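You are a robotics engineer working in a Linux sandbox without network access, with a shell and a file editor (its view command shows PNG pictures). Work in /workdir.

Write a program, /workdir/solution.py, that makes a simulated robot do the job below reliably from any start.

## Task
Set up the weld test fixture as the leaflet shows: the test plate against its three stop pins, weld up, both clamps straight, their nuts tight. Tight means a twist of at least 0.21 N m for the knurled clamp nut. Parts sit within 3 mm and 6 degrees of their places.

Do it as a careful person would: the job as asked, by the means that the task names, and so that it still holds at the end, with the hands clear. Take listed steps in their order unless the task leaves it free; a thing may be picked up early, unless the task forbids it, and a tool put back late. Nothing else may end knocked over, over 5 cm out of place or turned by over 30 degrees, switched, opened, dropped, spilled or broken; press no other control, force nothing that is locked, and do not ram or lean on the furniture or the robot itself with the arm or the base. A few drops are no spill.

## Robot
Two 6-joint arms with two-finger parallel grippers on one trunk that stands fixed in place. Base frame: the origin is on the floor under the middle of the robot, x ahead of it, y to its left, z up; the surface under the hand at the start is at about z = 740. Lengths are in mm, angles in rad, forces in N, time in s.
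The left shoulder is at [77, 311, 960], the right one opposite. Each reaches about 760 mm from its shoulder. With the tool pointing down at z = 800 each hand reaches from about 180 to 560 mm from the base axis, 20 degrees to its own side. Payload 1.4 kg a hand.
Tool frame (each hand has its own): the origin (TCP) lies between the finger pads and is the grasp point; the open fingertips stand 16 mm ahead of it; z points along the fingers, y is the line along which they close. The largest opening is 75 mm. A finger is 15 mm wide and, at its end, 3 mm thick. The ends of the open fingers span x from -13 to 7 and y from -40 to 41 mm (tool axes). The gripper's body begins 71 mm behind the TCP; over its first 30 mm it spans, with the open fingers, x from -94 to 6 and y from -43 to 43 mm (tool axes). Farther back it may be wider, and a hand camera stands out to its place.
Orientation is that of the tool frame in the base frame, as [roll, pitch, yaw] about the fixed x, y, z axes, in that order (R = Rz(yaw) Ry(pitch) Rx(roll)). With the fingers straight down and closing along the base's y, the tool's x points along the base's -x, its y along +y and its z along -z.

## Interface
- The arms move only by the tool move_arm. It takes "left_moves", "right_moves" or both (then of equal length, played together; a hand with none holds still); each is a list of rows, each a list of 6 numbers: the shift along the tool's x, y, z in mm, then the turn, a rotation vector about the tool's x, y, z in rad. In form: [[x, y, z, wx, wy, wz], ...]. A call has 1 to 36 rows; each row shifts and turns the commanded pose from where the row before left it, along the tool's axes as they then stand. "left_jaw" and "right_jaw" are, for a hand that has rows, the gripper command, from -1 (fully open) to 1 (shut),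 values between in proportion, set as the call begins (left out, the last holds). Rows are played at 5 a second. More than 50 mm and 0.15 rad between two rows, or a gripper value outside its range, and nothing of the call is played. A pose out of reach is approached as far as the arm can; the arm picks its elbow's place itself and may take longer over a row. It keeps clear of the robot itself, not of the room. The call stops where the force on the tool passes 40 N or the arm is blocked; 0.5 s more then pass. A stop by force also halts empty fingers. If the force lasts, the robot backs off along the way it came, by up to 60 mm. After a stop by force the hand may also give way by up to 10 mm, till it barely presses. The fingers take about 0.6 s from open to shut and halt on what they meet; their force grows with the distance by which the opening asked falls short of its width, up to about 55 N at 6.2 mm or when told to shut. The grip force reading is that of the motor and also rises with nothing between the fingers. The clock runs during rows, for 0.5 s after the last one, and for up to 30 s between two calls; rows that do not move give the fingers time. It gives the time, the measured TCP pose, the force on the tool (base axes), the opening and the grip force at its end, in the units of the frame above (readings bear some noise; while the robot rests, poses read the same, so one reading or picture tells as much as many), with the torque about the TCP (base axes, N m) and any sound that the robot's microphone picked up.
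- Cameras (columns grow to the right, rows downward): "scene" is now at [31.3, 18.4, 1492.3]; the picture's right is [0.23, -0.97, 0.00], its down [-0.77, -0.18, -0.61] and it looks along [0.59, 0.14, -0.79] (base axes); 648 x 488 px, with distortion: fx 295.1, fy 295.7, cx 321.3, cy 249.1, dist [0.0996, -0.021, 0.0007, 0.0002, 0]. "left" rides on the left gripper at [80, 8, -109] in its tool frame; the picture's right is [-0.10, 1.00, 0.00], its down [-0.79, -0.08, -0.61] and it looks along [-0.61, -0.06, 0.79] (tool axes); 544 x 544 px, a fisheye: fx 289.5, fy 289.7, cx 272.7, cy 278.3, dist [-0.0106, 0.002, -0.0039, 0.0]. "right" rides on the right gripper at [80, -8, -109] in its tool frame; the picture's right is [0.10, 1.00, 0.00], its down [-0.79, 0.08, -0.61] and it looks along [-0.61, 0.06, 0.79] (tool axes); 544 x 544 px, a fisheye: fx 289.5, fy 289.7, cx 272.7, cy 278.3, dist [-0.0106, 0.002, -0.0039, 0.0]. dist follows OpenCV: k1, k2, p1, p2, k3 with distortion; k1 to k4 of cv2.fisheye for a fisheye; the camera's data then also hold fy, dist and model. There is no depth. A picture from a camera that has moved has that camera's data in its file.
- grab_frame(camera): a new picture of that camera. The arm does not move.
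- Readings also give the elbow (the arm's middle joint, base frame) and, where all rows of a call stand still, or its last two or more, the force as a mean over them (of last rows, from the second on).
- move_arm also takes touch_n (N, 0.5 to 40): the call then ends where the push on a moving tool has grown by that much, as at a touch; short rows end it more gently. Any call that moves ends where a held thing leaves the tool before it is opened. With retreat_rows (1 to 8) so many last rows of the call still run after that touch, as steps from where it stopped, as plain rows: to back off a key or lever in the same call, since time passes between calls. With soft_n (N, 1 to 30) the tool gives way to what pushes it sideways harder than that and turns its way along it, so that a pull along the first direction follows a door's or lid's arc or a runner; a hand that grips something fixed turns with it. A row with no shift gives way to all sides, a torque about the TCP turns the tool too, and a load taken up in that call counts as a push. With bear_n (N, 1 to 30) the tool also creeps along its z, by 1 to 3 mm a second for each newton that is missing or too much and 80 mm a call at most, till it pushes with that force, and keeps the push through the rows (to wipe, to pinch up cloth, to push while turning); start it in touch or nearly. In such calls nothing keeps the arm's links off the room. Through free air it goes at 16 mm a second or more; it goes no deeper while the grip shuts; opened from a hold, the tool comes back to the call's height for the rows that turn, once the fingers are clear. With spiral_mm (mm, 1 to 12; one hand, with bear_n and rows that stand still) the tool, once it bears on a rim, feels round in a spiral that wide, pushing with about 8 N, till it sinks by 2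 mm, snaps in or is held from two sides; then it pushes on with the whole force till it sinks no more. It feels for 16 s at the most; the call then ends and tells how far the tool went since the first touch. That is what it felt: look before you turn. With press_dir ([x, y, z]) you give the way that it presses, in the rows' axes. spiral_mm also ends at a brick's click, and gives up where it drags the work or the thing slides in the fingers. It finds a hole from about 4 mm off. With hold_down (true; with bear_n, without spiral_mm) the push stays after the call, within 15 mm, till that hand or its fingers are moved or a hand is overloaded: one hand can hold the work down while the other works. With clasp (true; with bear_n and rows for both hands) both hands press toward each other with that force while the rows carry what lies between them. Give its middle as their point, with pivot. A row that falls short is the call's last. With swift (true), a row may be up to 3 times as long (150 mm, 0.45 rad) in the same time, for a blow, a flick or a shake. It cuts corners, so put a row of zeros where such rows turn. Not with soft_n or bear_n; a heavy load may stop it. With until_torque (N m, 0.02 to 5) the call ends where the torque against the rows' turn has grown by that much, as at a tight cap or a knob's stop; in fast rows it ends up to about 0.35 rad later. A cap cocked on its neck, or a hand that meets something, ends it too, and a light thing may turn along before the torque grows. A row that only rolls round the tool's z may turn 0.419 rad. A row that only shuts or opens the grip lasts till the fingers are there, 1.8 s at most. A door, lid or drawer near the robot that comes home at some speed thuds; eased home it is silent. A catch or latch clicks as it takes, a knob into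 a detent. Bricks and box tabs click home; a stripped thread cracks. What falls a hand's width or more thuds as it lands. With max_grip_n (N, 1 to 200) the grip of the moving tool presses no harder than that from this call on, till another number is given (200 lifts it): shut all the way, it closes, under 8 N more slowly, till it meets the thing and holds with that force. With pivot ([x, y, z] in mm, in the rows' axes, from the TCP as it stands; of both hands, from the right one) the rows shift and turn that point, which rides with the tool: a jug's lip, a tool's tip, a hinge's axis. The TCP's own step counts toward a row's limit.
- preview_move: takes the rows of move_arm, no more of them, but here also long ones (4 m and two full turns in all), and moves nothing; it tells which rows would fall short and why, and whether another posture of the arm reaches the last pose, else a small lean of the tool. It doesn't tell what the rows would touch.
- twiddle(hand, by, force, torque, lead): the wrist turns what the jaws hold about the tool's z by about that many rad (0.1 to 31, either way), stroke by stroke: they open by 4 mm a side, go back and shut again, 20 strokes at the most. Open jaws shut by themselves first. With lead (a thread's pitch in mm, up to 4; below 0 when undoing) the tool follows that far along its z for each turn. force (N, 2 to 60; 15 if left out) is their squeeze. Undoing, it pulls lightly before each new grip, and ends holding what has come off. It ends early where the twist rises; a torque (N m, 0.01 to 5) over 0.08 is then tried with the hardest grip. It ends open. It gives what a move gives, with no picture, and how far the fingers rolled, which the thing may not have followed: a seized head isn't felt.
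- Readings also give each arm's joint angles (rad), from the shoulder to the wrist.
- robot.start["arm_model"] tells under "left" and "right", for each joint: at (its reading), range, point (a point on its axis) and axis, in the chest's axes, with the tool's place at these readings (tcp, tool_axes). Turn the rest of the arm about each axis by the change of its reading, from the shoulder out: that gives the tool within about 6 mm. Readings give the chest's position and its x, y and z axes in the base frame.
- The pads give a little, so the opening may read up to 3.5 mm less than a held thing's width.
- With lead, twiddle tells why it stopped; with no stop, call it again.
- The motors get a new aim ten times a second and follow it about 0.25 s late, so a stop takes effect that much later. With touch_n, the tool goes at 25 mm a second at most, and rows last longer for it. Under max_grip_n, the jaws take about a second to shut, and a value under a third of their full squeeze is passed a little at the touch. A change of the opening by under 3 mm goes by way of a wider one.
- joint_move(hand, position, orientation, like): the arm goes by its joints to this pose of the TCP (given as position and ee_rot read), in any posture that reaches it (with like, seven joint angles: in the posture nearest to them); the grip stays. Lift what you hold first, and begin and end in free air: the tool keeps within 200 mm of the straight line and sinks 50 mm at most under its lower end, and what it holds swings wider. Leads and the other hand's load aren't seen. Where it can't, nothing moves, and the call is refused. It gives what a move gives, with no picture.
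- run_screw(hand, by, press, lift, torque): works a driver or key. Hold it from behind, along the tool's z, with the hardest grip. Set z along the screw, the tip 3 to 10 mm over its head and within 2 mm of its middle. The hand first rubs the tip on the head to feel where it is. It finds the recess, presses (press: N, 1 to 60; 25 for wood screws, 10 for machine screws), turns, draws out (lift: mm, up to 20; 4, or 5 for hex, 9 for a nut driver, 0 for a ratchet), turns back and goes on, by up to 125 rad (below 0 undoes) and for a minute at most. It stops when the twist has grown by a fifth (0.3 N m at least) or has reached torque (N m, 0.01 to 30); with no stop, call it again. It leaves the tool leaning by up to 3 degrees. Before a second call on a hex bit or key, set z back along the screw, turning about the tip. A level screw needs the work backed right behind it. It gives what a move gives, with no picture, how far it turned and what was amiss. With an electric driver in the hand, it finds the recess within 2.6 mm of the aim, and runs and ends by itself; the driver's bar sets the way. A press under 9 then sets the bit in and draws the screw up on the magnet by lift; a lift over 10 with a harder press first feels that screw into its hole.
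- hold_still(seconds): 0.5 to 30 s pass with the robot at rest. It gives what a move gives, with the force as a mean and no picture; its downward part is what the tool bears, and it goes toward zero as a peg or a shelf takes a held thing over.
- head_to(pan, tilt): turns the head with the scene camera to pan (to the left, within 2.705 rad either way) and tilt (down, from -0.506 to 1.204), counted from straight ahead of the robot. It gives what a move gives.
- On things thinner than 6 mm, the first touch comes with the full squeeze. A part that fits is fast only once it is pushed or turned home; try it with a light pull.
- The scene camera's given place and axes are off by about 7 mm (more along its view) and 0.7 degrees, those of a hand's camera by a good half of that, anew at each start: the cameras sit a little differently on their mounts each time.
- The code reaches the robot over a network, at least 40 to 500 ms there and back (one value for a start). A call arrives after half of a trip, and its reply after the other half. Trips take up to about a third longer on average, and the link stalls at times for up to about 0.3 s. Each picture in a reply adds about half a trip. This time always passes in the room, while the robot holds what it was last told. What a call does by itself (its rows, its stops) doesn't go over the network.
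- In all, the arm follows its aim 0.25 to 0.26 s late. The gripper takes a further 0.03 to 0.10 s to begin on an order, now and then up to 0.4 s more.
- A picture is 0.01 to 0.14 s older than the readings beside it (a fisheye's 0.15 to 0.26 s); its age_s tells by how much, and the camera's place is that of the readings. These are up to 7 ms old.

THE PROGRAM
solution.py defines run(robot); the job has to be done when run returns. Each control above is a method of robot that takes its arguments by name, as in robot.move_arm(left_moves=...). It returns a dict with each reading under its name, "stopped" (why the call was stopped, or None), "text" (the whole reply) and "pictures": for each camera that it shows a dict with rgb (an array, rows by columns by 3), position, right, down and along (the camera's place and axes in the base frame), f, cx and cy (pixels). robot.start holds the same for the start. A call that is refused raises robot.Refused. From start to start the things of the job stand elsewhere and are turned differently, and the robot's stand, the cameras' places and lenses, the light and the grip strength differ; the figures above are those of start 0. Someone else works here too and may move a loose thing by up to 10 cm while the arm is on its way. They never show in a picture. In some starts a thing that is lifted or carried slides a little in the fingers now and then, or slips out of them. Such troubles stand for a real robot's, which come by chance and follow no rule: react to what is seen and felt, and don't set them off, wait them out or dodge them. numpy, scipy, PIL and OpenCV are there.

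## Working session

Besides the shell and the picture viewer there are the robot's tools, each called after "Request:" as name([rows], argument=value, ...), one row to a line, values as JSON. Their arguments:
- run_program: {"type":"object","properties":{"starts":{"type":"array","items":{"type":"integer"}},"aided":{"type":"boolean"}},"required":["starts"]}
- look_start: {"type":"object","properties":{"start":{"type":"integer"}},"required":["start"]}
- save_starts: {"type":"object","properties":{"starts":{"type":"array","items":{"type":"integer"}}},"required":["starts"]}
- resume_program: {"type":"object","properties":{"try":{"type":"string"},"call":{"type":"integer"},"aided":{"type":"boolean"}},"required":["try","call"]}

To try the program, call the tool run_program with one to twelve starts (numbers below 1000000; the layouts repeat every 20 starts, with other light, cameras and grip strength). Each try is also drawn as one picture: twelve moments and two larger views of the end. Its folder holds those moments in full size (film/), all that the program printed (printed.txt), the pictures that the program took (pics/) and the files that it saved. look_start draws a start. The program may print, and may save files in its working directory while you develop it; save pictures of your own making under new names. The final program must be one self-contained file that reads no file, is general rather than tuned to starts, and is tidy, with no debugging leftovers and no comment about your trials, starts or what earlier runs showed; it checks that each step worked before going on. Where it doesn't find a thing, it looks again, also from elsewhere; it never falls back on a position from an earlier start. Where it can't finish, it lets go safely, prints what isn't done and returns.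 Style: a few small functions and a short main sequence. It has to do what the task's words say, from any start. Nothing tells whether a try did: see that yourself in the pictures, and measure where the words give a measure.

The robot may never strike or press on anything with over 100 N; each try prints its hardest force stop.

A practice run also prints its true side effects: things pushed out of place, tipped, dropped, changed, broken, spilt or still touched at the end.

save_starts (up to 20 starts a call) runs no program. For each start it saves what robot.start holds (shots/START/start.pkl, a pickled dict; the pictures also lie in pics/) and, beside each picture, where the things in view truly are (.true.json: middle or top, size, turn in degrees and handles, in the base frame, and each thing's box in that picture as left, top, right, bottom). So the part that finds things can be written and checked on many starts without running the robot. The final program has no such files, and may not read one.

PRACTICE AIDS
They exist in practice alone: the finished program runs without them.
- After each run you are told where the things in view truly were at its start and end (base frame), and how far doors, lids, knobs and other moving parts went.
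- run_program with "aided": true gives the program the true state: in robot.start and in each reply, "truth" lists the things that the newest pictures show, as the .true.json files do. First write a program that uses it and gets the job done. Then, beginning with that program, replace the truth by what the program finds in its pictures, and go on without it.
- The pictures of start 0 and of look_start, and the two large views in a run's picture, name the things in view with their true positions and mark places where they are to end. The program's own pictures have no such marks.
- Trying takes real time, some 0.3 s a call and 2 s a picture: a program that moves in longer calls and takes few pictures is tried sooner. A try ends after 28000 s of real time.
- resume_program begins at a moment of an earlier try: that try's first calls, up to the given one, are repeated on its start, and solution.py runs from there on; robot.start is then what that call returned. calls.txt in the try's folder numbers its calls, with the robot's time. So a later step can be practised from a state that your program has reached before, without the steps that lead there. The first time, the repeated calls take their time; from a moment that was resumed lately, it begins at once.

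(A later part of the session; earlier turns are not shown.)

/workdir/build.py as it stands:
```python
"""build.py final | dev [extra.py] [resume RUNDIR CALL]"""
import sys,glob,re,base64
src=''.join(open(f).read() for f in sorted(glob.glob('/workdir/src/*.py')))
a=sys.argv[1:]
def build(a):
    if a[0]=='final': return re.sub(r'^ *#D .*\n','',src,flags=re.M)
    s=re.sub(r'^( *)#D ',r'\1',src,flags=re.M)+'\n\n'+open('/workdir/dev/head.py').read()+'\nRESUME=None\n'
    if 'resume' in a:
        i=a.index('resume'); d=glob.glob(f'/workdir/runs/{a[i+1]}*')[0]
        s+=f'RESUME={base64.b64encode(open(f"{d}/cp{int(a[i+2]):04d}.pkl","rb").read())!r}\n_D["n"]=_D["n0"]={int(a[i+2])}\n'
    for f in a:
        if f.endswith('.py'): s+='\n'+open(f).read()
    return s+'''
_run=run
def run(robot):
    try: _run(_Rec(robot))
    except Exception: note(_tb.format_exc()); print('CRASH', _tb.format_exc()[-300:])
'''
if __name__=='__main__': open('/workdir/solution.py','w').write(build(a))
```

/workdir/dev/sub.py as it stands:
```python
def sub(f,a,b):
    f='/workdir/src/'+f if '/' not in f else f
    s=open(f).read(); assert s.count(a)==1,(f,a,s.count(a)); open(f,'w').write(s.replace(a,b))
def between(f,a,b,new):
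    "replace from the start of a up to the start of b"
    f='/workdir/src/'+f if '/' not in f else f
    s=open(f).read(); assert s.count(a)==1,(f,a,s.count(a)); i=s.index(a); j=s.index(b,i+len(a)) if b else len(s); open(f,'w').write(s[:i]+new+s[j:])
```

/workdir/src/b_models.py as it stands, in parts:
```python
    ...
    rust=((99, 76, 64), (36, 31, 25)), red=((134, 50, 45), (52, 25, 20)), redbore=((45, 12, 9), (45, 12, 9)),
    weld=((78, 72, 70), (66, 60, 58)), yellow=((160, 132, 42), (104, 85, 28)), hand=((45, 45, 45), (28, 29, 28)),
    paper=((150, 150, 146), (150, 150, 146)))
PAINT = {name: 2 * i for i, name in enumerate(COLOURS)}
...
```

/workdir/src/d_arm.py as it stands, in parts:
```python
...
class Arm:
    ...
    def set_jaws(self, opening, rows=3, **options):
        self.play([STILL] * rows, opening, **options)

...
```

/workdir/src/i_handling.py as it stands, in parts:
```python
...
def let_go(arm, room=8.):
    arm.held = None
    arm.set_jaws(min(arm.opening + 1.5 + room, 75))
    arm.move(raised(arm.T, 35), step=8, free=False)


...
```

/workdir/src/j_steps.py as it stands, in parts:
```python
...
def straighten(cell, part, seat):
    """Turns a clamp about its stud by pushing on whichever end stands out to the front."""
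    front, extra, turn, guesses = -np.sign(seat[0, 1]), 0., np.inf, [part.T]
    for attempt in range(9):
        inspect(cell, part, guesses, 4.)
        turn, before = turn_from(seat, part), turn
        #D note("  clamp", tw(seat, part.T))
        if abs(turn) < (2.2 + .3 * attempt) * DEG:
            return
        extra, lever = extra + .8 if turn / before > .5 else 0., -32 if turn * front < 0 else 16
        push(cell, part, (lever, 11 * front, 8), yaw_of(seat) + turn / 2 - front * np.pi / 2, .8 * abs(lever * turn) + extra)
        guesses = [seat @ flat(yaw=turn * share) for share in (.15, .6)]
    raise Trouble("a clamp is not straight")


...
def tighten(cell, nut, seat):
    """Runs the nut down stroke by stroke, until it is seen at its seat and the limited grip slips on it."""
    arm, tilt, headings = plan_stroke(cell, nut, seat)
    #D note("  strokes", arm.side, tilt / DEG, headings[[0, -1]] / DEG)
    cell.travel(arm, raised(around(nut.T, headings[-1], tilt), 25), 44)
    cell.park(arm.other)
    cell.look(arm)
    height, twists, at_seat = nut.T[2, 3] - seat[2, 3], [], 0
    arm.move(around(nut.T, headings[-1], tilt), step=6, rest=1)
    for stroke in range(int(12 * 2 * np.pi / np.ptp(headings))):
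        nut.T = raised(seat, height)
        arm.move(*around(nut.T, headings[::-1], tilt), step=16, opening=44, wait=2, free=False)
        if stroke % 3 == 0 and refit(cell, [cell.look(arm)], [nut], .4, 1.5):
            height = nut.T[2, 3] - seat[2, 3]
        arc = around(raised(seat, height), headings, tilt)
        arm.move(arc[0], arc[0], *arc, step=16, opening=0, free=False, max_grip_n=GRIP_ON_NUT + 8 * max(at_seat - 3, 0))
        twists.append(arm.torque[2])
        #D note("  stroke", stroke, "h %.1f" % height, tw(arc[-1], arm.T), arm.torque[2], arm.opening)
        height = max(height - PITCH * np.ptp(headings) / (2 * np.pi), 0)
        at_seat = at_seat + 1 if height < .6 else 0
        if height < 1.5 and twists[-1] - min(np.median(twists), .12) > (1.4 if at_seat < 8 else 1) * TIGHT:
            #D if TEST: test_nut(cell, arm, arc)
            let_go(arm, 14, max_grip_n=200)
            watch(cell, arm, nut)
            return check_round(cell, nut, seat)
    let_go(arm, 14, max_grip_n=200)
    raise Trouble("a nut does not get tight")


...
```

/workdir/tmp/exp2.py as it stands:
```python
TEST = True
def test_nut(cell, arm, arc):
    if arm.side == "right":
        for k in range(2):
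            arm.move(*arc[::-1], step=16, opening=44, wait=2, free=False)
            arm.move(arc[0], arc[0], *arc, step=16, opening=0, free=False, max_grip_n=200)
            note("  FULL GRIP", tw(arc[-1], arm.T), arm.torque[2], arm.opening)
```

```bash
cd /workdir && python3 - <<'E'
import sys; sys.path.insert(0,'dev')
from sub import *
sub('b_models.py','''yellow=((160, 132, 42), (104, 85, 28)), hand=((45, 45, 45), (28, 29, 28)),
    paper=((150, 150, 146), (150, 150, 146)))''','''yellow=((160, 132, 42), (104, 85, 28)), paper=((150, 150, 146), (150, 150, 146)),
    hand=((45, 45, 45), (28, 29, 28)))''')
sub('i_handling.py','''    arm.set_jaws(min(arm.opening + 1.5 + room, 75))''','''    arm.set_jaws(min(arm.opening + 1.5 + room, 75), max_grip_n=200)''')
s=open('src/j_steps.py').read().replace('let_go(arm, 14, max_grip_n=200)','let_go(arm, 14)').replace('0., np.inf, [part.T]','0., np.inf, [part.T, seat]')
open('src/j_steps.py','w').write(s)
E
time python3 dev/fake.py 9 tmp/exp2.py 2>&1 | tail -8; grep -v -e look -e travel -e refit -e measure tmp/fake.log | tail -70
```

```text
0   at grasp [-0. -0. -0. -0.  0. -0.] [0. 0. 0.]
0   closed [-0. -0. -0. -0.  0. -0.] [0. 0. 0.] 32.0
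0   watch 134 53 0.49
0   hover [-0.1  0.  15.4 -0.   0.  -0. ] [0. 0. 0.]
0   down [-0.   0.   5.4 -0.   0.   0. ] [0. 0. 0.]
0   home [-0.  0. -2. -0.  0.  0.] [0. 0. 0.]
0   strokes left 57.0 [ 35. -77.]
0   stroke 0 h 8.6 [ 0.  -0.1  0.1 -0.  -0.  -0. ] 0.5 32.0
0   stroke 1 h 8.1 [-0. -0. -0. -0.  0. -0.] 0.5 32.0
0   stroke 2 h 7.7 [-0. -0. -0. -0.  0.  0.] 0.5 32.0
0   stroke 3 h 7.2 [ 0.  -0.1  0.1 -0.  -0.  -0. ] 0.5 32.0
0   stroke 4 h 6.7 [-0. -0. -0. -0.  0. -0.] 0.5 32.0
0   stroke 5 h 6.3 [-0. -0. -0. -0.  0.  0.] 0.5 32.0
0   stroke 6 h 5.8 [ 0.1 -0.1  0.1  0.   0.  -0. ] 0.5 32.0
0   stroke 7 h 5.3 [-0. -0. -0. -0.  0. -0.] 0.5 32.0
0   stroke 8 h 4.9 [-0. -0. -0. -0.  0.  0.] 0.5 32.0
0   stroke 9 h 4.4 [ 0.  -0.1  0.   0.  -0.  -0. ] 0.5 32.0
0   stroke 10 h 3.9 [-0. -0. -0. -0.  0. -0.] 0.5 32.0
0   stroke 11 h 3.5 [-0. -0. -0. -0.  0.  0.] 0.5 32.0
0   stroke 12 h -0.1 [ 0.  -0.1  0.1  0.   0.  -0. ] 0.5 32.0
0   watch 72 71 0.69
0   RESULT nut [-0.  -0.1  0.1 -0.   0.   0. ]
0 CHECKPOINT nut
0 STEP nut [  0. -78.  46.]
0   plan nut right take 0.1 on 0.1 direct 0.1 from [ 555 -353  751] h-6 t36 to [620 -88 828] h18 t36 True
0   at grasp [-0.  0. -0. -0.  0.  0.] [0. 0. 0.]
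0   closed [-0.  0. -0. -0.  0.  0.] [0. 0. 0.] 32.0
0   watch 0 35 0.58
0   hover [-0.  -0.1 15.4 -0.   0.  -0. ] [0. 0. 0.]
0   down [-0.   0.   5.4  0.   0.   0. ] [0. 0. 0.]
0   home [-0.  0. -2.  0.  0.  0.] [0. 0. 0.]
0   strokes right 53.0 [ 77. -35.]
0   stroke 0 h 8.6 [ 0.2 -0.  -0.1  0.   0.  -0. ] 0.5 32.0
0   stroke 1 h 8.1 [-0. -0. -0. -0.  0. -0.] 0.5 32.0
0   stroke 2 h 7.7 [-0. -0. -0. -0.  0.  0.] 0.5 32.0
0   stroke 3 h 7.2 [ 0.2 -0.  -0.1  0.   0.  -0. ] 0.5 32.0
0   stroke 4 h 6.7 [-0. -0. -0. -0.  0. -0.] 0.5 32.0
0   stroke 5 h 6.3 [-0. -0. -0. -0.  0.  0.] 0.5 32.0
0   stroke 6 h 5.8 [ 0.2 -0.  -0.   0.   0.  -0. ] 0.5 32.0
0   stroke 7 h 5.3 [-0. -0. -0. -0.  0. -0.] 0.5 32.0
0   stroke 8 h 4.9 [-0. -0. -0. -0.  0.  0.] 0.5 32.0
0   stroke 9 h 4.4 [ 0.1 -0.1 -0.   0.   0.  -0. ] 0.5 32.0
0   stroke 10 h 3.9 [-0. -0. -0. -0.  0. -0.] 0.5 32.0
0   stroke 11 h 3.5 [-0. -0. -0. -0.  0. -0.] 0.5 32.0
0   stroke 12 h 0.1 [ 0.1 -0.  -0.   0.   0.   0. ] 0.5 32.0
0   FULL GRIP [-0. -0. -0. -0.  0.  0.] 0.5 32.0
0   FULL GRIP [-0. -0. -0. -0.  0.  0.] 0.5 32.0
0   watch 142 12 0.34
0   RESULT nut [ 0.1 -0.1 -0.   0.   0.  -0. ]
0 CHECKPOINT nut
0 STEP shield [70.6  0.   0. ]
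0   shield plan 11.848606326437881 7.07307731797337 turn 41.0 [ 723 -249  806] h-43 t66 [667 -68 828] h80 t68
0   at grasp [-0.   0.1 -0.  -0.   0.   0. ] [0. 0. 0.]
0   closed [-0.   0.1 -0.  -0.   0.   0. ] [0. 0. 0.] 3.0
0   STAND [21.8 13.2  0.   0.   0.  41.3]
0   lean [  0.   0.  -0.   0. -24.   0.]
0   watch 3 66 0.92
0   shield (1.5, 5, -4, 1.5, -0.4) [ 2.   5.  -2.1  1.5  0.  -0.4] [0. 0. 0.]
0      seen [-70.2  -0.2  -4.7  79.7  -1.3  -0.6]
0   shield (-2.5, -3, -4, 1.5, -0.4) [-2.  -3.  -2.1  1.5  0.  -0.4] [0. 0. 0.]
0      seen [-78.1   3.8  -4.6  71.9   2.7  -0.7]
0   shield (-2.5, -2.5, -4, -0.5, -0.4) [-2.  -2.5 -4.7 -0.5  0.  -0.4] [0. 0. 0.]
0      seen [-77.2   3.8  -4.8  72.8   2.9  -5.9]
0   shield (-2.5, -1.5, -4, -0.5, 0.7) [-3.4 -1.5 -4.7 -0.5  0.   0.7] [0. 0. 0.]
0      seen [-76.7   3.8  -4.5  73.3   5.6  -5.9]
0   upright 4.255495908292619 [695 -68 833] h64 t68
0   uprighted [ 0.   0.1 -0.1 -0.   0.  -0. ] [0. 0. 0.]
0   ends [-75.   -0.1   0.2  75.   -0.1   0. ] [ 0.1 -0.   0.1 -0.1 -0.   0. ]
0   RESULT shield [ 0.1 -0.   0.1 -0.1 -0.   0. ]
0 CHECKPOINT shield
real	2m40.748s
user	4m46.092s
sys	0m3.589s
```

```bash
cd /workdir && python3 build.py dev tmp/exp2.py && nproc
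```

```text
2
```

Request:
run_program(starts=[0,2,9,13])

```text
start 0: the program ran to its end; ended at 1949 s after 812 calls; force stops 0; side effects: none; picture: runs/009_start0/film.png
truly, at the start (base frame, mm): rest button middle [488.0, 308.0, 763.0], turned -116.0 degrees; rest button middle [469.0, 270.0, 763.0], turned -116.0 degrees; rest button middle [451.0, 232.0, 763.0], turned -116.0 degrees; stop pin middle [432.0, 194.0, 767.0], turned -116.0 degrees; stop pin middle [533.0, 286.0, 767.0], turned -116.0 degrees; stop pin middle [514.0, 248.0, 767.0], turned -116.0 degrees; heel post middle [496.0, 210.0, 769.0], turned -116.0 degrees; heel post middle [477.0, 173.0, 769.0], turned -116.0 degrees; welded test plate middle [721.0, 295.0, 747.0], turned -53.0 degrees; strap clamp middle [493.0, -179.0, 746.0], turned -79.0 degrees; thick washer middle [429.0, -148.0, 744.0], turned -66.0 degrees; strap clamp middle [623.0, -184.0, 746.0], turned -88.0 degrees; thick washer middle [527.0, -283.0, 744.0], turned -57.0 degrees; spark shield middle [699.0, -240.0, 785.0], turned -106.0 degrees; knurled clamp nut middle [443.0, -269.0, 750.0], turned -21.0 degrees; knurled clamp nut middle [597.0, -296.0, 750.0], turned 3.0 degrees
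truly, at the end (base frame, mm): rest button middle [607.0, 90.0, 763.0], turned -112.0 degrees; rest button middle [607.0, 10.0, 763.0], turned -132.0 degrees; stop pin middle [597.0, 113.0, 768.0], turned -79.0 degrees; stop pin middle [648.0, 76.0, 767.0], turned -102.0 degrees; stop pin middle [649.0, 24.0, 767.0], turned -126.0 degrees; heel post middle [616.0, 156.0, 769.0], turned -156.0 degrees; heel post middle [615.0, -56.0, 769.0], turned -114.0 degrees; welded test plate middle [617.0, 52.0, 783.0], turned -89.0 degrees; strap clamp middle [617.0, 130.0, 794.0], turned 90.0 degrees; thick washer middle [617.0, 127.0, 804.0], turned -35.0 degrees; strap clamp middle [616.0, -29.0, 794.0], turned -92.0 degrees; thick washer middle [615.0, -28.0, 804.0], turned -38.0 degrees; spark shield middle [683.0, 49.0, 799.0], turned -90.0 degrees; knurled clamp nut middle [616.0, 128.0, 818.0], turned -49.0 degrees; knurled clamp nut middle [616.0, -28.0, 818.0], turned -26.0 degrees; pin rack middle [476.0, 226.0, 751.0], turned -114.0 degrees

start 2: the program ran to its end; ended at 535 s after 292 calls; force stops 0; side effects: wf coupon is still touched; picture: runs/009_start2/film.png
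truly, at the start (base frame, mm): rest button middle [395.0, 353.0, 763.0], turned -86.0 degrees; rest button middle [398.0, 311.0, 763.0], turned -86.0 degrees; rest button middle [400.0, 269.0, 763.0], turned -86.0 degrees; stop pin middle [403.0, 227.0, 767.0], turned -86.0 degrees; stop pin middle [445.0, 356.0, 767.0], turned -86.0 degrees; stop pin middle [447.0, 314.0, 767.0], turned -86.0 degrees; heel post middle [450.0, 272.0, 769.0], turned -86.0 degrees; heel post middle [453.0, 231.0, 769.0], turned -86.0 degrees; welded test plate middle [604.0, 208.0, 747.0], turned -86.0 degrees; strap clamp middle [382.0, -170.0, 746.0], turned -58.0 degrees; thick washer middle [572.0, -204.0, 744.0], turned -69.0 degrees; strap clamp middle [486.0, -231.0, 746.0], turned -76.0 degrees; thick washer middle [491.0, -309.0, 744.0], turned -97.0 degrees; spark shield middle [659.0, -274.0, 785.0], turned -64.0 degrees; knurled clamp nut middle [425.0, -350.0, 750.0], turned -31.0 degrees; knurled clamp nut middle [562.0, -368.0, 750.0], turned -13.0 degrees
truly, at the end (base frame, mm): rest button middle [557.0, -40.0, 763.0], turned -150.0 degrees; rest button middle [578.0, 0.0, 763.0], turned -96.0 degrees; rest button middle [557.0, 40.0, 763.0], turned -119.0 degrees; stop pin middle [599.0, -26.0, 767.0], turned -114.0 degrees; stop pin middle [599.0, 26.0, 767.0], turned -144.0 degrees; stop pin middle [547.0, 62.0, 767.0], turned -65.0 degrees; heel post middle [566.0, -106.0, 769.0], turned -133.0 degrees; heel post middle [566.0, 106.0, 769.0], turned -132.0 degrees; welded test plate middle [601.0, 212.0, 755.0], turned -86.0 degrees; strap clamp middle [382.0, -170.0, 746.0], turned -58.0 degrees; thick washer middle [572.0, -204.0, 744.0], turned -69.0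 degrees; strap clamp middle [486.0, -231.0, 746.0], turned -76.0 degrees; thick washer middle [491.0, -309.0, 744.0], turned -97.0 degrees; spark shield middle [659.0, -274.0, 785.0], turned -64.0 degrees; knurled clamp nut middle [425.0, -350.0, 750.0], turned -31.0 degrees; pin rack middle [424.0, 292.0, 751.0], turned -86.0 degrees
CRASH .py", line 1211, in hover
    cell.travel(arm, raised(goal, height + 6) @ inv(arm.grip))
    ~~~~~~~~~~~^^^^^^^^^^^^^^^^^^^^^^^^^^^^^^^^^^^^^^^^^^^^^^^
  File "solution.py", line 892, in travel
    raise Trouble(f"no free way for the {arm.side} arm")
<run_path>.Trouble: no free way for the left arm

start 9: the program ran to its end; ended at 800 s after 426 calls; force stops 1, the hardest at 40 N; side effects: wf base is still touched; picture: runs/009_start9/film.png
truly, at the start (base frame, mm): rest button middle [488.0, 262.0, 763.0], turned -109.0 degrees; rest button middle [475.0, 222.0, 763.0], turned -109.0 degrees; rest button middle [461.0, 183.0, 763.0], turned -109.0 degrees; stop pin middle [447.0, 143.0, 767.0], turned -109.0 degrees; stop pin middle [536.0, 246.0, 767.0], turned -109.0 degrees; stop pin middle [522.0, 206.0, 767.0], turned -109.0 degrees; heel post middle [508.0, 166.0, 769.0], turned -109.0 degrees; heel post middle [494.0, 127.0, 769.0], turned -109.0 degrees; welded test plate middle [649.0, 284.0, 747.0], turned -74.0 degrees; strap clamp middle [441.0, -153.0, 746.0], turned -95.0 degrees; thick washer middle [621.0, -205.0, 744.0], turned -109.0 degrees; strap clamp middle [490.0, -216.0, 746.0], turned -83.0 degrees; thick washer middle [621.0, -282.0, 744.0], turned -113.0 degrees; spark shield middle [737.0, -300.0, 785.0], turned -84.0 degrees; knurled clamp nut middle [479.0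, -321.0, 750.0], turned -18.0 degrees; knurled clamp nut middle [555.0, -353.0, 750.0], turned -1.0 degrees
truly, at the end (base frame, mm): stop pin middle [597.0, 63.0, 768.0], turned -84.0 degrees; stop pin middle [649.0, 26.0, 768.0], turned -88.0 degrees; stop pin middle [649.0, -26.0, 767.0], turned -127.0 degrees; heel post middle [616.0, 106.0, 769.0], turned -144.0 degrees; heel post middle [616.0, -106.0, 769.0], turned -101.0 degrees; welded test plate middle [616.0, 1.0, 783.0], turned -91.0 degrees; strap clamp middle [616.0, 79.0, 794.0], turned 102.0 degrees; thick washer middle [621.0, -205.0, 744.0], turned -109.0 degrees; strap clamp middle [490.0, -216.0, 746.0], turned -83.0 degrees; thick washer middle [621.0, -282.0, 744.0], turned -113.0 degrees; spark shield middle [737.0, -300.0, 785.0], turned -84.0 degrees; knurled clamp nut middle [479.0, -321.0, 750.0], turned -18.0 degrees; knurled clamp nut middle [555.0, -353.0, 750.0], turned -1.0 degrees; pin rack middle [491.0, 195.0, 751.0], turned -109.0 degrees; fixture leaflet middle [888.0, 30.0, 873.0], turned -94.0 degrees; shield rack middle [739.0, -300.0, 751.0], turned -84.0 degrees
CRASH  push
    cell.travel(arm, shifted(tool, start - 7 * way + 20 * UP), 0)
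    ~~~~~~~~~~~^^^^^^^^^^^^^^^^^^^^^^^^^^^^^^^^^^^^^^^^^^^^^^^^^^
  File "solution.py", line 897, in travel
    raise Trouble(f"the {arm.side} arm was stopped on its way")
<run_path>.Trouble: the left arm was stopped on its way

start 13: the program ran to its end; ended at 504 s after 310 calls; force stops 1, the hardest at 43 N; side effects: none; picture: runs/009_start13/film.png
truly, at the start (base frame, mm): rest button middle [446.0, 308.0, 763.0], turned -99.0 degrees; rest button middle [439.0, 266.0, 763.0], turned -99.0 degrees; rest button middle [433.0, 225.0, 763.0], turned -99.0 degrees; stop pin middle [427.0, 183.0, 767.0], turned -99.0 degrees; stop pin middle [495.0, 300.0, 767.0], turned -99.0 degrees; stop pin middle [489.0, 259.0, 767.0], turned -99.0 degrees; heel post middle [482.0, 217.0, 769.0], turned -99.0 degrees; heel post middle [476.0, 176.0, 769.0], turned -99.0 degrees; welded test plate middle [680.0, 283.0, 747.0], turned -49.0 degrees; strap clamp middle [528.0, -113.0, 746.0], turned -50.0 degrees; thick washer middle [526.0, -182.0, 744.0], turned -104.0 degrees; strap clamp middle [610.0, -182.0, 746.0], turned -78.0 degrees; thick washer middle [586.0, -265.0, 744.0], turned -82.0 degrees; spark shield middle [713.0, -232.0, 785.0], turned -63.0 degrees; knurled clamp nut middle [461.0, -328.0, 750.0], turned -11.0 degrees; knurled clamp nut middle [532.0, -300.0, 750.0], turned -19.0 degrees
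truly, at the end (base frame, mm): rest button middle [607.0, 90.0, 763.0], turned -72.0 degrees; rest button middle [607.0, 10.0, 763.0], turned -125.0 degrees; stop pin middle [597.0, 112.0, 767.0], turned -143.0 degrees; heel post middle [616.0, 156.0, 769.0], turned -138.0 degrees; heel post middle [616.0, -56.0, 769.0], turned -96.0 degrees; welded test plate middle [616.0, 47.0, 783.0], turned -87.0 degrees; strap clamp middle [528.0, -113.0, 746.0], turned -50.0 degrees; thick washer middle [526.0, -182.0, 744.0], turned -104.0 degrees; strap clamp middle [610.0, -182.0, 746.0], turned -78.0 degrees; thick washer middle [586.0, -265.0, 744.0], turned -82.0 degrees; spark shield middle [713.0, -232.0, 785.0], turned -63.0 degrees; knurled clamp nut middle [461.0, -328.0, 750.0], turned -11.0 degrees; knurled clamp nut middle [532.0, -300.0, 750.0], turned -19.0 degrees; shield rack middle [715.0, -231.0, 751.0], turned -63.0 degrees; fixture leaflet middle [891.0, 92.0, 873.0], turned -92.0 degrees; pin rack middle [461.0, 242.0, 751.0], turned -99.0 degrees
CRASH push
    cell.travel(arm, shifted(tool, start - 7 * way + 20 * UP), 0)
    ~~~~~~~~~~~^^^^^^^^^^^^^^^^^^^^^^^^^^^^^^^^^^^^^^^^^^^^^^^^^^
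  File "solution.py", line 897, in travel
    raise Trouble(f"the {arm.side} arm was stopped on its way")
<run_path>.Trouble: the right arm was stopped on its way
```

View /workdir/runs/009_start0/film.png

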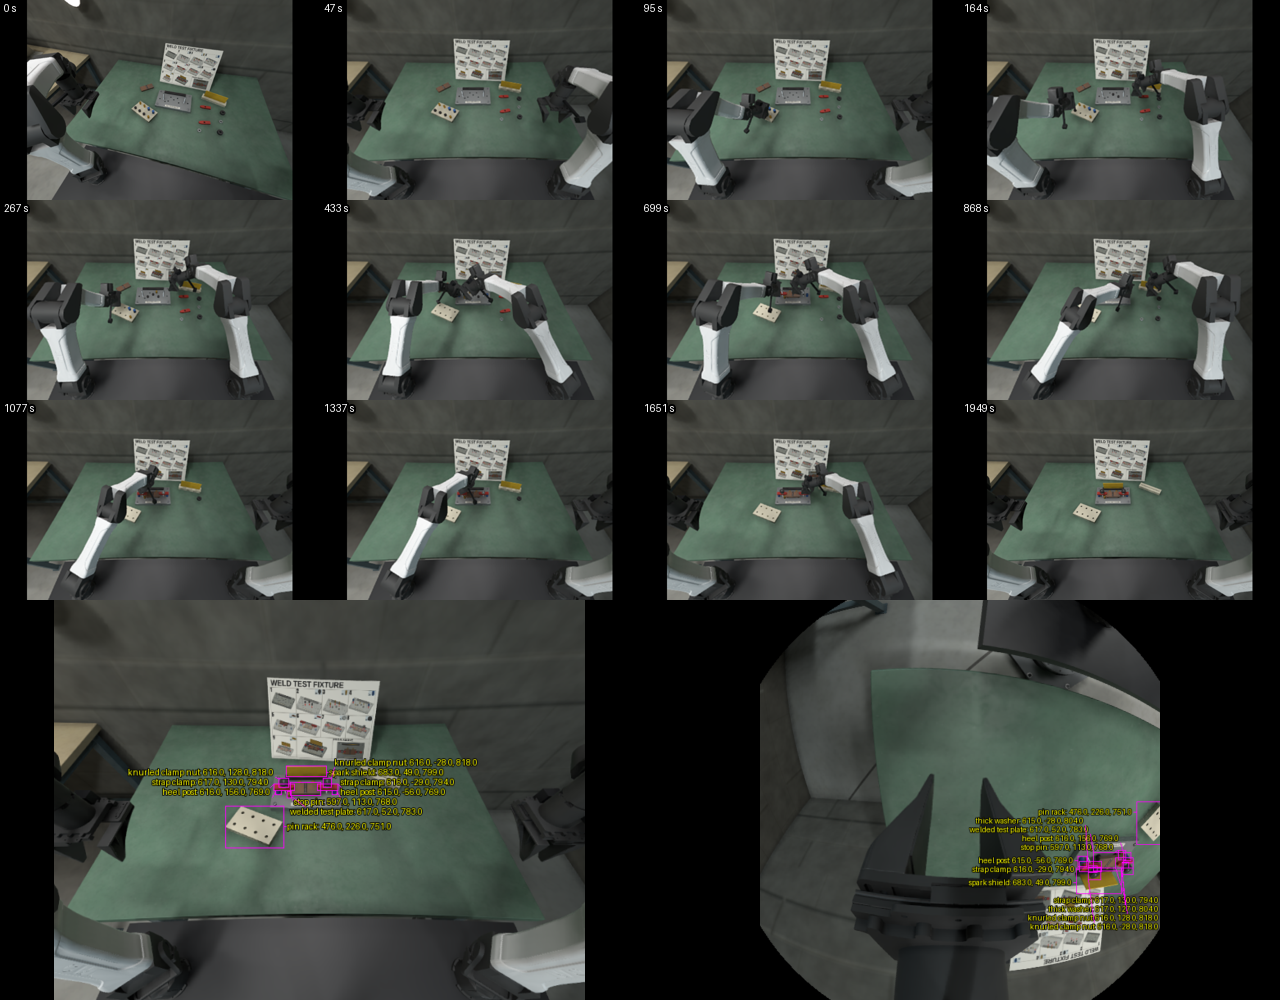

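```bash
cd /workdir && grep -v -e look -e travel -e refit -e measure -e find -e 'at grasp' -e watch -e CHECK -e closed runs/009_start0/log.txt | cut -c1-170 | awk '!/stroke [0-9]/ || NR%3==0'
```

```text
2   leaflet [205.6 -51.4 -22.    0.    0.   -3.9]
8 mount left 0.72 [-5.   0.8 -5.2 -0.8 -0.2 -0.1]
33 mount right 0.78 [-2.7 -4.6 -2.4 -0.9 -0.1 -0.7]
54 STEP button [ -9. -40.   0.]
54   plan button left take 0.6 on 0.5 direct 1.1 from [444 226 767] h-26 t42 to [602   3 767] h-42 t42 True
73   hover [-2.  -0.1 16.  -0.1  0.1 -0. ] [-3.8  0.9  0.9]
74   down [-0.3 -0.3  5.9 -0.   0.1 -0.1] [ 2.7 -0.9  0. ]
75   home [ 0.2 -0.  -0.7 -0.1 -0.   0.1] [0.  0.1 5. ]
80   RESULT button [ 0.1 -0.6  0.  -0.   0.   0. ]
80 STEP button [12.  0.  0.]
80   plan button left take 0.4 on 0.4 direct 0.9 from [465 261 767] h-2 t36 to [623  43 767] h-18 t36 True
98   hover [-0.2  0.3 15.7  0.1  0.2  0.3] [-4.2  1.4 -0.3]
99   down [0.1 0.1 6.1 0.  0.1 0.2] [-2.2  1.7  0.1]
100   home [ 1.  -0.2 -0.5 -0.   0.   0.2] [ 1.4 -1.   2.3]
105   RESULT button [ 0.9 -0.5  0.1 -0.   0.  -0. ]
105 STEP button [-9. 40.  0.]
105   plan button left take 0.5 on 0.8 direct 1.3 from [482 300 768] h4 t51 to [601  83 767] h12 t51 True
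125   hover [-1.5 -0.4 16.1 -0.4  0.6  0.2] [1.7 0.1 0.4]
126   down [ 1.  -0.2  6.9 -0.2 -0.1  0.3] [ 6.3 -2.7 -2. ]
127   home [ 1.5 -0.2 -0.2 -0.1 -0.2  0.2] [ 0.4 -0.3  0.7]
132   RESULT button [ 0.7 -0.2  0.2 -0.   0.   0. ]
132 STEP pin [ 32.3 -26.    0. ]
132   plan pin left take 0.3 on 0.2 direct 0.5 from [508 240 772] h-20 t42 to [643  17 772] h-30 t42 True
152   hover [-2.6  1.2 12.6  0.4  1.  -0. ] [ 5.  -2.3 -1.3]
153   down [-0.9  0.2  6.  -0.   0.2 -0.1] [ 2.8 -0.5  2.5]
154   home [-0.5  0.1 -1.2 -0.   0.2 -0. ] [-7.2  3.2  2.5]
159   RESULT pin [ 0.3 -0.3 -0.1  0.  -0.  -0. ]
159 STEP pin [32.3 26.   0. ]
159   plan pin left take 0.1 on 0.5 direct 0.7 from [527 278 772] h-2 t42 to [643  69 772] h12 t42 True
180   hover [-2.2  0.5 13.5  0.2  0.6  0.1] [ 5.7 -2.6 -0.4]
181   down [ 0.5 -0.3  6.7  0.  -0.1  0.1] [-1.8  1.   1.4]
182   home [ 0.9 -0.6 -0.2 -0.  -0.2 -0. ] [ 1.3 -1.   0.8]
187   RESULT pin [ 0.5 -0.3 -0.   0.   0.  -0. ]
187 STEP pin [-19.   62.3   0. ]
187   plan pin left take 0.3 on 1.0 direct 1.3 from [427 187 772] h-38 t51 to [591 105 772] h0 t51 True
208   hover [-1.3 -0.6 16.2 -0.2  0.4 -0.2] [-0.3  0.  -0.2]
209   down [ 0.4 -0.7  6.6 -0.1  0.1 -0.2] [ 2.1 -0.4  0.5]
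210   home [ 1.1 -0.5 -0.4 -0.1 -0.3 -0.1] [ 2.  -0.6  4.5]
215   RESULT pin [ 0.8 -0.3  0.2  0.   0.   0. ]
215 STEP post [   0. -106.    0.]
215   plan post right take 0.2 on 0.4 direct 0.6 from [473 164 774] h52 t48 to [611 -63 773] h54 t48 True
235   hover [-2.4 -0.6 16.   0.1 -0.1 -0.1] [-0.9  0.5 -0.3]
236   down [ 0.3  0.5  7.6  0.2 -0.2 -0.1] [-0.4  0.3  0.1]
237   home [ 0.6  0.4  0.1  0.2 -0.3 -0.1] [ 0.7 -0.7  0.9]
242   RESULT post [-0.6  0.   0.   0.   0.   0. ]
242 STEP post [  0. 106.   0.]
242   plan post left take 0.2 on 0.6 direct 0.7 from [490 203 774] h-14 t48 to [610 149 773] h-54 t48 True
262   hover [-0.2  1.4 15.8  0.3 -0.   0.5] [-3.7  0.  -0.1]
263   down [0.  0.2 5.5 0.1 0.2 0. ] [-0.1 -0.4  0.9]
264   home [ 0.3 -0.3 -0.6 -0.1  0.1 -0.1] [-3.4 -0.2  2.9]
269   RESULT post [ 0.4 -0.6  0.1  0.  -0.  -0. ]
269 STEP plate [ 0.  0. 14.]
269   drag 2.761563201482603 [-21   0   5] h12 t48
283   plan plate left take 0.7 on 2.2 direct 2.9 from [675 288 744] h-14 t45 to [606  40 783] h-81 t46 True
293   plate goal [ -3.7  -3.    2.3 -14.1  -0.1 179.5]
300   set down [-1.4  1.  -1.8  0.3  0.8  0.5] [-6.6  1.6 -3. ]
305   gaps [5.7 5.7 3.9] [-5.4 -3.6  0.  -0.   0.   0. ]
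305   push plate left 8.7 mm cost 0.9 [-8  2 -5] h-18 t45
312   pushed [ 4.8 -1.9 -1.2 -0.5  0.9 -0.6] [-7.8  1.6 -0.1]
318   gaps [-0.2  2.4  4.8] [-0.7 -3.6 -0.  -0.   0.   2.9]
318   push plate right 9.8 mm cost 2.2 [-4 -6 -6] h42 t57
327   pushed [ 2.5  6.3 -1.2 -0.6  0.1 -0.5] [-3.5 -4.2  2. ]
333   gaps [ 0.5  0.4 -0.6] [-0.1  0.9  0.   0.   0.  -0. ]
333   RESULT plate [-0.1  0.9  0.   0.   0.  -0. ]
333 STEP clamp [ 0. 78. 26.]
333   plan clamp right take 2.3 on 6.2 direct 3045.9 from [ 487 -186  744] h101 t33 to [400   0 744] h0 t33 False
347   set down [-1.5  0.6 -0.3  0.4  0.1  0.4] [-1.3 -0.4  5.6]
349   plan clamp left take 0.9 on 2.4 direct 3.3 from [400   0 744] h0 t45 to [610 121 793] h-78 t45 True
373   hover [-0.7  1.  41.8  0.3  0.2  0.3] [ 5.2 -0.9 -0.7]
374   down [ 0.5  0.7 33.6  0.3 -0.   0.1] [-14.1   0.7  -0.3]
375   home [ 0.3  0.7 -0.9  0.2  0.1  0.2] [6.2 0.  2.2]
380   clamp [ 1.  -0.5 -0.   0.   0.  12. ]
380   push clamp left 5.3 mm cost 0.8 [-8  1 -5] h-6 t45
388   pushed [ 6.2 -0.9  0.9 -0.4 -0.2 -0.1] [-5.1  0.8  1.1]
394   clamp [ 1.2 -0.2  0.   0.  -0.  -4.9]
394   push clamp left 1.1 mm cost 1.7 [-7  2 -5] h-14 t45
401   pushed [ 0.3 -1.9 -1.4 -0.4  0.4 -0.2] [-6.5  1.3  0.4]
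407   clamp [ 1.5 -0.  -0.  -0.   0.   4. ]
407   push clamp left 1.8 mm cost 0.8 [-8  1 -5] h-10 t45
415   pushed [ 2.9 -0.8 -0.  -0.3 -0.3  0.2] [-5.   0.2  0.8]
421   clamp [ 1.5 -0.4  0.   0.  -0.  -6.9]
421   push clamp left 1.6 mm cost 1.7 [-7  2 -5] h-15 t45
429   pushed [-0.1 -0.5 -1.7 -0.2  0.3 -0. ] [-5.   0.9  0.6]
435   clamp [ 1.4  0.1 -0.  -0.   0.   1.4]
435   RESULT clamp [ 1.4  0.1 -0.  -0.   0.   1.4]
435 STEP clamp [  0. -78.  26.]
435   drag 4.766418871827794 [-14   0   4] h-18 t51
448   plan clamp right take 1.4 on 2.1 direct 3.5 from [ 566 -209  744] h46 t51 to [605 -50 792] h70 t51 True
468   hover [-3.2 -2.  41.6 -0.7  0.8 -0.4] [-2.9 -1.4 -0.6]
469   down [ 1.2 -0.7 33.8 -0.3  0.2 -0.4] [-1.9 -0.3  0.3]
470   home [ 1.  -0.6 -1.  -0.2  0.1 -0.3] [6.5 1.8 1.9]
475   clamp [ -0.4   0.3  -0.   -0.    0.  -19.8]
475   push clamp left 8.8 mm cost 0.8 [-7  3 -5] h-22 t45
482   pushed [ 9.2 -2.3 -0.8 -0.2 -0.1  0.1] [-7.   3.3  1.3]
488   clamp [ 1.2  0.2 -0.  -0.   0.  -0.7]
488   RESULT clamp [ 1.2  0.2 -0.  -0.   0.  -0.7]
488 STEP washer [ 0. 78. 38.]
488   plan washer left take 0.8 on 1.1 direct 2.0 from [ 423 -156  743] h-54 t39 to [610 121 803] h-18 t39 True
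510   hover [-0.  -1.3 32.  -0.2  0.  -0. ] [0.4 1.1 0.1]
511   down [ 1.  -1.7 21.5 -0.3 -0.2 -0.2] [-2.6  0.3  2.2]
512   home [ 1.5 -1.2 -1.2 -0.3 -0.3 -0.1] [-0.9  0.9  2.9]
517   RESULT washer [ 0.2 -0.4  0.1 -0.   0.   0. ]
517 STEP washer [  0. -78.  38.]
517   plan washer right take 0.8 on 1.1 direct 2.0 from [ 522 -292  743] h6 t42 to [611 -35 803] h30 t42 True
536   hover [-0.9 -0.2 31.  -0.   0.4 -0.1] [ 4.2  2.8 -1.3]
537   down [ 0.4  0.3 22.7  0.2 -0.  -0.1] [-12.4  -6.1   0.1]
538   home [ 0.3 -0.3 -1.   0.   0.  -0.2] [-1.6 -0.3  1.3]
543   RESULT washer [-0.4 -0.3 -0.  -0.   0.   0. ]
543 STEP nut [ 0. 78. 46.]
543   plan nut left take 0.3 on 0.2 direct 0.4 from [ 437 -278  751] h-60 t51 to [610 121 828] h-18 t51 True
566   hover [-3.   0.4 13.7  0.1  0.7  0.1] [ 0.3 -0.9  1.3]
567   down [-0.1  0.1  4.2 -0.1  0.   0.1] [ 0.9 -0.8  1.1]
568   home [ 0.9  0.4 -0.9 -0.  -0.2  0.2] [0.3 0.6 4.7]
570   strokes left 45.0 [ 42. -77.]
583   stroke 2 h 7.8 [-1.4  0.6 -0.9  0.3 -0.   0.7] 0.01 30.8
591   stroke 5 h 6.3 [-1.6  0.7 -1.9  0.4  0.2  1.1] 0.05 30.4
599   stroke 8 h 4.8 [-1.3  0.5 -2.6  0.6  0.3  0.5] 0.03 30.8
607   stroke 11 h 3.3 [-1.2  0.8 -2.2  0.6  0.1  0.6] 0.01 31.2
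615   stroke 14 h 1.7 [-1.   1.4 -2.9  0.9  0.2  0.7] 0.12 31.2
623   stroke 17 h 0.4 [-0.6  1.3 -1.8  1.   0.5  0.5] 0.11 31.2
631   stroke 20 h 0.0 [ 3.7 -5.4 -1.4 -0.6 -0.4  0.5] 0.18 30.4
644   RESULT nut [ 0.3  0.  -0.6 -0.   0.   0. ]
644 STEP nut [  0. -78.  46.]
644   plan nut right take 0.1 on 0.1 direct 0.2 from [ 593 -305  751] h0 t42 to [611 -35 828] h30 t42 True
664   hover [-2.5  0.  12.7 -0.1  0.6 -0. ] [ 2.6  0.8 -0.4]
665   down [-0.4 -0.5  6.3  0.1  0.2 -0.1] [-0.5 -0.4  0.3]
666   home [ 0.7 -0.7 -0.7  0.   0.1 -0.4] [3.  0.8 2.1]
668   strokes right 57.0 [ 77. -21.]
682   stroke 2 h 7.9 [-0.7 -0.1  0.3 -0.1  0.4  0.6] 0.08 31.6
690   stroke 5 h 6.5 [ 0.2  0.1  0.7 -0.3  0.4  0.1] 0.02 30.8
698   stroke 8 h 5.4 [ 0.7  0.4 -0.6 -0.2  0.4  0.1] 0.09 30.4
706   stroke 11 h 4.1 [ 1.2  0.3  1.1 -0.4 -0.3  0.2] -0.01 31.2
714   stroke 14 h 3.1 [ 2.   0.1  0.1 -0.3 -0.3 -0.2] 0.08 31.2
722   stroke 17 h 1.9 [ 2.7  0.1  0.2 -0.3 -0.7 -0.3] 0.07 30.8
730   stroke 20 h 0.6 [ 2.4 -0.1 -0.7 -0.5 -0.4 -0.3] 0.11 30.8
738   stroke 23 h 0.0 [ 2.2  0.  -0.1 -0.5  0.2  0.1] 0.18 30.8
746   stroke 26 h 0.0 [ 3.3 -0.1 -1.3 -0.9  0.2  0.6] 0.39 30.8
752   FULL GRIP [ 7.7  1.9  0.3 -0.3 -0.7  1.4] 0.47 30.4
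754   FULL GRIP [ 3.7  0.1 -3.1 -1.2  1.3  1.3] 0.77 31.2
760   RESULT nut [-0.5  0.2 -0.6 -0.  -0.   0. ]
760 STEP shield [70.6  0.   0. ]
760   shield plan 1.9970233684843435 8.359066874164164 turn -13.0 [ 666 -300  806] h61 t69 [654 -15 826] h80 t72
774   STAND [ -2.7   2.2  -0.   -0.    0.  -13. ]
774   lean [ -0.    0.    0.    0.1 -28.   -0. ]
784   shield (1.5, 5, -4, 1.5, -0.4) [ 3.5  3.3 -1.   1.3  0.2 -0.6] [-6.1 -4.7  2.1]
787      seen [-72.9   0.2  -3.   77.   -0.7   0.2]
788   shield (-2.5, -3, -4, 1.5, -0.4) [ 2.9 -1.8  0.5  1.6 -1.4 -0.4] [ 7.1  2.5 -1.5]
791      seen [-76.3   0.1  -2.8  73.6  -0.5   1.4]
792   shield (-2.5, -2.5, -4, -0.5, -0.4) [ 2.6 -1.3 -0.4 -0.  -1.4 -0.5] [ 3.7  0.8 -2. ]
795      seen [-76.2   1.   -1.4  73.8   0.6  -1.1]
796   shield (-2.5, -1.5, -4, -0.5, 0.7) [ 2.7 -1.3 -0.6 -0.2 -1.2 -0.1] [ 3.1  1.1 -0.8]
799      seen [-76.2   0.9  -1.4  73.8   0.8  -1.4]
800   upright 5.0376461864127915 [686 -15 833] h58 t71
802   uprighted [ 0.3  0.9  2.   0.2 -0.5  0.5] [ 5.2  1.5 -1.1]
809   ends [-75.5  -0.5  -1.3  74.5  -1.   -2.3] [ 0.7 -0.5 -1.8 -0.4 -4.9 -0.2]
809   RESULT shield [ 0.7 -0.5 -1.8 -0.4 -4.9 -0.2]
```

```bash
cd /workdir && for s in 2 9 13; do echo == $s; awk '/STEP plate/{f=1} f' runs/009_start$s/log.txt | grep -v -e '^ ' | cut -c1-190 | tail -42; done
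```

```text
== 2
280 STEP plate [ 0.  0. 14.]
280   plan plate left take 2.8 on 1.0 direct 3.8 from [596 202 745] h-87 t45 to [553 -10 780] h-90 t45 True
280   travel left [596.1 208.8 822.9] top 830 merit -2.2
283   look left 0.75/123 [-2.8  0.1  0.   0.  -0.1 -0.1]
283   refit plate 0.88/113 [ 0.  -2.7 -0.5 -0.  -0.   0.2] [596.5 199.7 739.5]
283   travel left [596.1 206.  777. ] top 823 merit 4.0
286   look left 0.67/72 [-0.6  0.1 -0.1  0.  -0.  -0. ]
286   refit plate 0.75/87 [-0.2 -0.4  0.1  0.   0.   0.1] [596.3 199.3 739.6]
290   at grasp [ 1.5 -0.3  0.2 -0.1 -0.2 -0.2] [ 7.1  0.  -0.2]
291   closed [ 0.2 -0.2 -0.  -0.   0.2  0. ] [-12.1  -0.3  -0.8] 49.7
292   plate goal [ -3.5  -3.   -0.   -0.    0.  180. ]
292   travel left [552.8  -3.9 811.9] top 830 merit -20.6
292 Traceback (most recent call last):
<run_path>.Trouble: no free way for the left arm

== 9
380   refit clamp 0.69/58 [ 1.3  0.7 -0.3 -0.  -0.   0.5] [ 447.  -154.3  739.7]
380   travel right [ 446.5 -158.6  775. ] top 823 merit 4.0
383   look right 0.65/81 [-0.8  0.9  0.1 -0.   0.   0.1]
383   refit clamp 0.93/74 [-0.2  1.2 -0.2 -0.   0.   0.1] [ 446.8 -153.1  739.5]
387   at grasp [ 1.4 -0.1  0.7 -0.1  0.2  0. ] [-3.5 -0.6  0.8]
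388   closed [ 1.6  0.3  0.9 -0.   0.2  0. ] [-1.1  0.3 -0.1] 21.1
389   travel right [396.2  -1.5 774.6] top 810 merit 4.0
392   set down [-0.6  1.  -0.4  0.2  0.2  0.4] [-0.4  1.1  1.9]
394   plan clamp left take 1.0 on 2.2 direct 3.2 from [400   0 744] h0 t48 to [624  73 793] h-78 t48 True
394   travel left [392.9   0.  822.6] top 990 merit 10.0
394   travel right [ 260. -460.  990.] top 990 merit 10.0
399   look left 0.96/106 [ 0.8  0.6  0.2  0.1 -0.   0. ]
399   refit clamp 0.99/83 [ 0.6 -0.8  0.3 -0.   0.   0.3] [400.6  -0.8 740.3]
399   travel left [393.6  -0.8 774.4] top 823 merit 4.0
402   look left 0.84/61 [ 0.3  0.9  0.1  0.  -0.   0.1]
402   refit clamp 0.68/48 [ 0.1  0.   0.8 -0.   0.  -0.1] [400.7  -0.8 741. ]
404   at grasp [ 0.  -0.4  1.2 -0.   0.1 -0.1] [ 0.1 -0.5  1.2]
405   closed [ 0.1 -0.3  1.   0.   0.1  0. ] [-0.1  0.9  1.9] 21.1
406   travel left [621.8  79.9 856.6] top 880 merit 4.0
407   watch 40 53 0.65
407   travel right [548.  -17.2 945.6] top 990 merit 10.0
411   look right 0.78/219 [-0.5  1.4  0.2  0.1 -0.   0.2]
412   look left 0.81/184 [-1.   0.8 -1.1  0.  -0.1  0.1]
412   measure clamp 1.5 0.82/74 [-0.2  0.3  0.9  0.5  0.4  0.1]
415   look right 0.77/212 [-0.  0.  0.  0.  0.  0.]
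416   look left 0.80/181 [ 0.  -0.5  0.5 -0.  -0.  -0. ]
416   measure clamp 0.7 0.83/74 [-0.  -0.  -0.   0.1  0.1 -0. ]
416   hover [ 0.6 -0.2 45.   0.6  0.7  0.3] [-0.5  0.4 -0.1]
417   down [-1.2  1.6 33.3  0.4  0.4  0.3] [ 4.9 -1.   0. ]
418   home [-0.6  1.  -0.3  0.2  0.3  0.5] [ 2.2 -0.4  2.2]
422   look left 0.78/185 [-0.1  0.  -0.3 -0.1 -0.1  0. ]
423   look right 0.77/197 [-0.  0. -0.  0.  0.  0.]
423   refit clamp 0.87/113 [ 0.5 -0.7  0.  -0.   0.   0.6] [624.   72.5 788. ]
423   refit clamp 0.87/114 [ 0.5 -0.7  0.  -0.   0.  12.6] [624.   72.5 788. ]
423   clamp [ 0.5 -0.7  0.  -0.   0.  12.6]
423   push clamp left 5.6 mm cost 0.8 [-8  1 -5] h-12 t45
423   travel left [585.6 103.4 824.3] top 855 merit 1.7
423   travel right [ 260. -460.  990.] top 990 merit 4.0
426 STOPPED stopped in row 11 (left hand): the force on the tool passed its limit at 40 N (the readings are from after the stop); the commanded pose is now the measured one
426 Traceback (most recent call last):
<run_path>.Trouble: the left arm was stopped on its way

== 13
268   travel left [655.4 292.6 822.9] top 856 merit 4.6
268   travel right [ 260. -460.  990.] top 990 merit 10.0
273   look left 0.75/135 [-0.2  1.1  0.5  0.  -0.1  0.1]
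273   refit plate 0.91/115 [ 3.2 -2.4 -0.9  0.   0.  -0.1] [662.9 285.4 739.1]
273   travel left [658.7 290.2 776.5] top 824 merit 4.0
276   look left 0.65/66 [ 0.1  0.3  0.5  0.  -0.1  0. ]
276   refit plate 0.75/92 [ 0.2  0.   0.6  0.   0.  -0.1] [663.  285.5 739.8]
280   at grasp [-0.4 -0.9  1.  -0.2 -0.3 -0.1] [-1.7 -0.3  1.8]
281   closed [ 0.5 -0.7  1.1 -0.  -0.5 -0.3] [6.7 0.8 1.3] 49.5
282   plate goal [ -3.7  -3.    2.3 -14.1  -0.1 179.5]
282   travel left [591.7  55.7 815.1] top 880 merit -7.5
283   watch 104 76 0.53
283   travel right [568.2 -67.  901.6] top 990 merit 9.4
286   look right 0.85/207 [ 0.9 -0.2  0.1  0.  -0.  -0.1]
287   look left 0.77/176 [-2.  -0.  -2.1  0.1  0.2  0.1]
287   measure plate 1.5 0.57/89 [ 0.1  1.8 -0.1  0.2  0.3 -0.4]
287   measure plate 5 0.57/90 [ 0.1  1.8 -0.1  0.3  0.3 -0.5]
289   set down [-0.9  1.8 -0.8  0.5  0.3  0.1] [ 8.9 -2.4 -3.5]
293   look left 0.81/242 [-0.4 -0.   0.8 -0.1 -0.1  0. ]
294   look right 0.87/233 [-0.1  0.   0.   0.   0.   0. ]
294   refit plate 0.78/168 [-2.2  0.   0.  -0.   0.   0.3] [592.6  50.1 776. ]
294   gaps [6.1 6.3 3.3] [-5.9 -3.   0.  -0.   0.   0.3]
294   push plate left 9.2 mm cost 0.9 [-8  2 -5] h-18 t45
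294   travel left [547.   54.  811.3] top 836 merit 2.0
294   travel right [ 260. -460.  990.] top 990 merit 4.0
296   watch 166 44 0.65
296   travel right [578.9 -52.7 891.5] top 990 merit 7.0
299   look left 0.79/224 [ 1.5  1.8  0.4 -0.1  0.   0.1]
301   pushed [ 6.1 -0.9 -2.5 -0.3  0.8  0.1] [-5.7  2.9  0.8]
306   look left 0.85/259 [-0.2 -0.9 -0.3  0.   0.1 -0.1]
307   look right 0.82/208 [-1.9 -0.2 -0.3 -0.  -0.   0. ]
307   refit plate 0.74/139 [-0.1 -3.1  0.  -0.  -0.   4. ] [598.4  50.1 776. ]
307   refit plate 0.75/140 [-0.1  0.3 -0.  -0.  -0.   4. ] [598.4  50.1 776. ]
307   refit plate 0.74/142 [ 5.6 -0.1 -0.  -0.  -0.   3.8] [598.2  50.  776. ]
307   gaps [-1.3  2.3  4.5] [-0.1 -3.1 -0.  -0.  -0.   4. ]
307   push plate right 9.5 mm cost 2.4 [-5 -6 -6] h36 t57
307   travel right [573.5 -23.9 808.4] top 891 merit 3.8
307   travel left [260. 460. 990.] top 990 merit 4.0
310 STOPPED stopped in row 9 (right hand): the force on the tool passed its limit at 43 N (the readings are from after the stop); the commanded pose is now the measured one
310 Traceback (most recent call last):
<run_path>.Trouble: the right arm was stopped on its way
```

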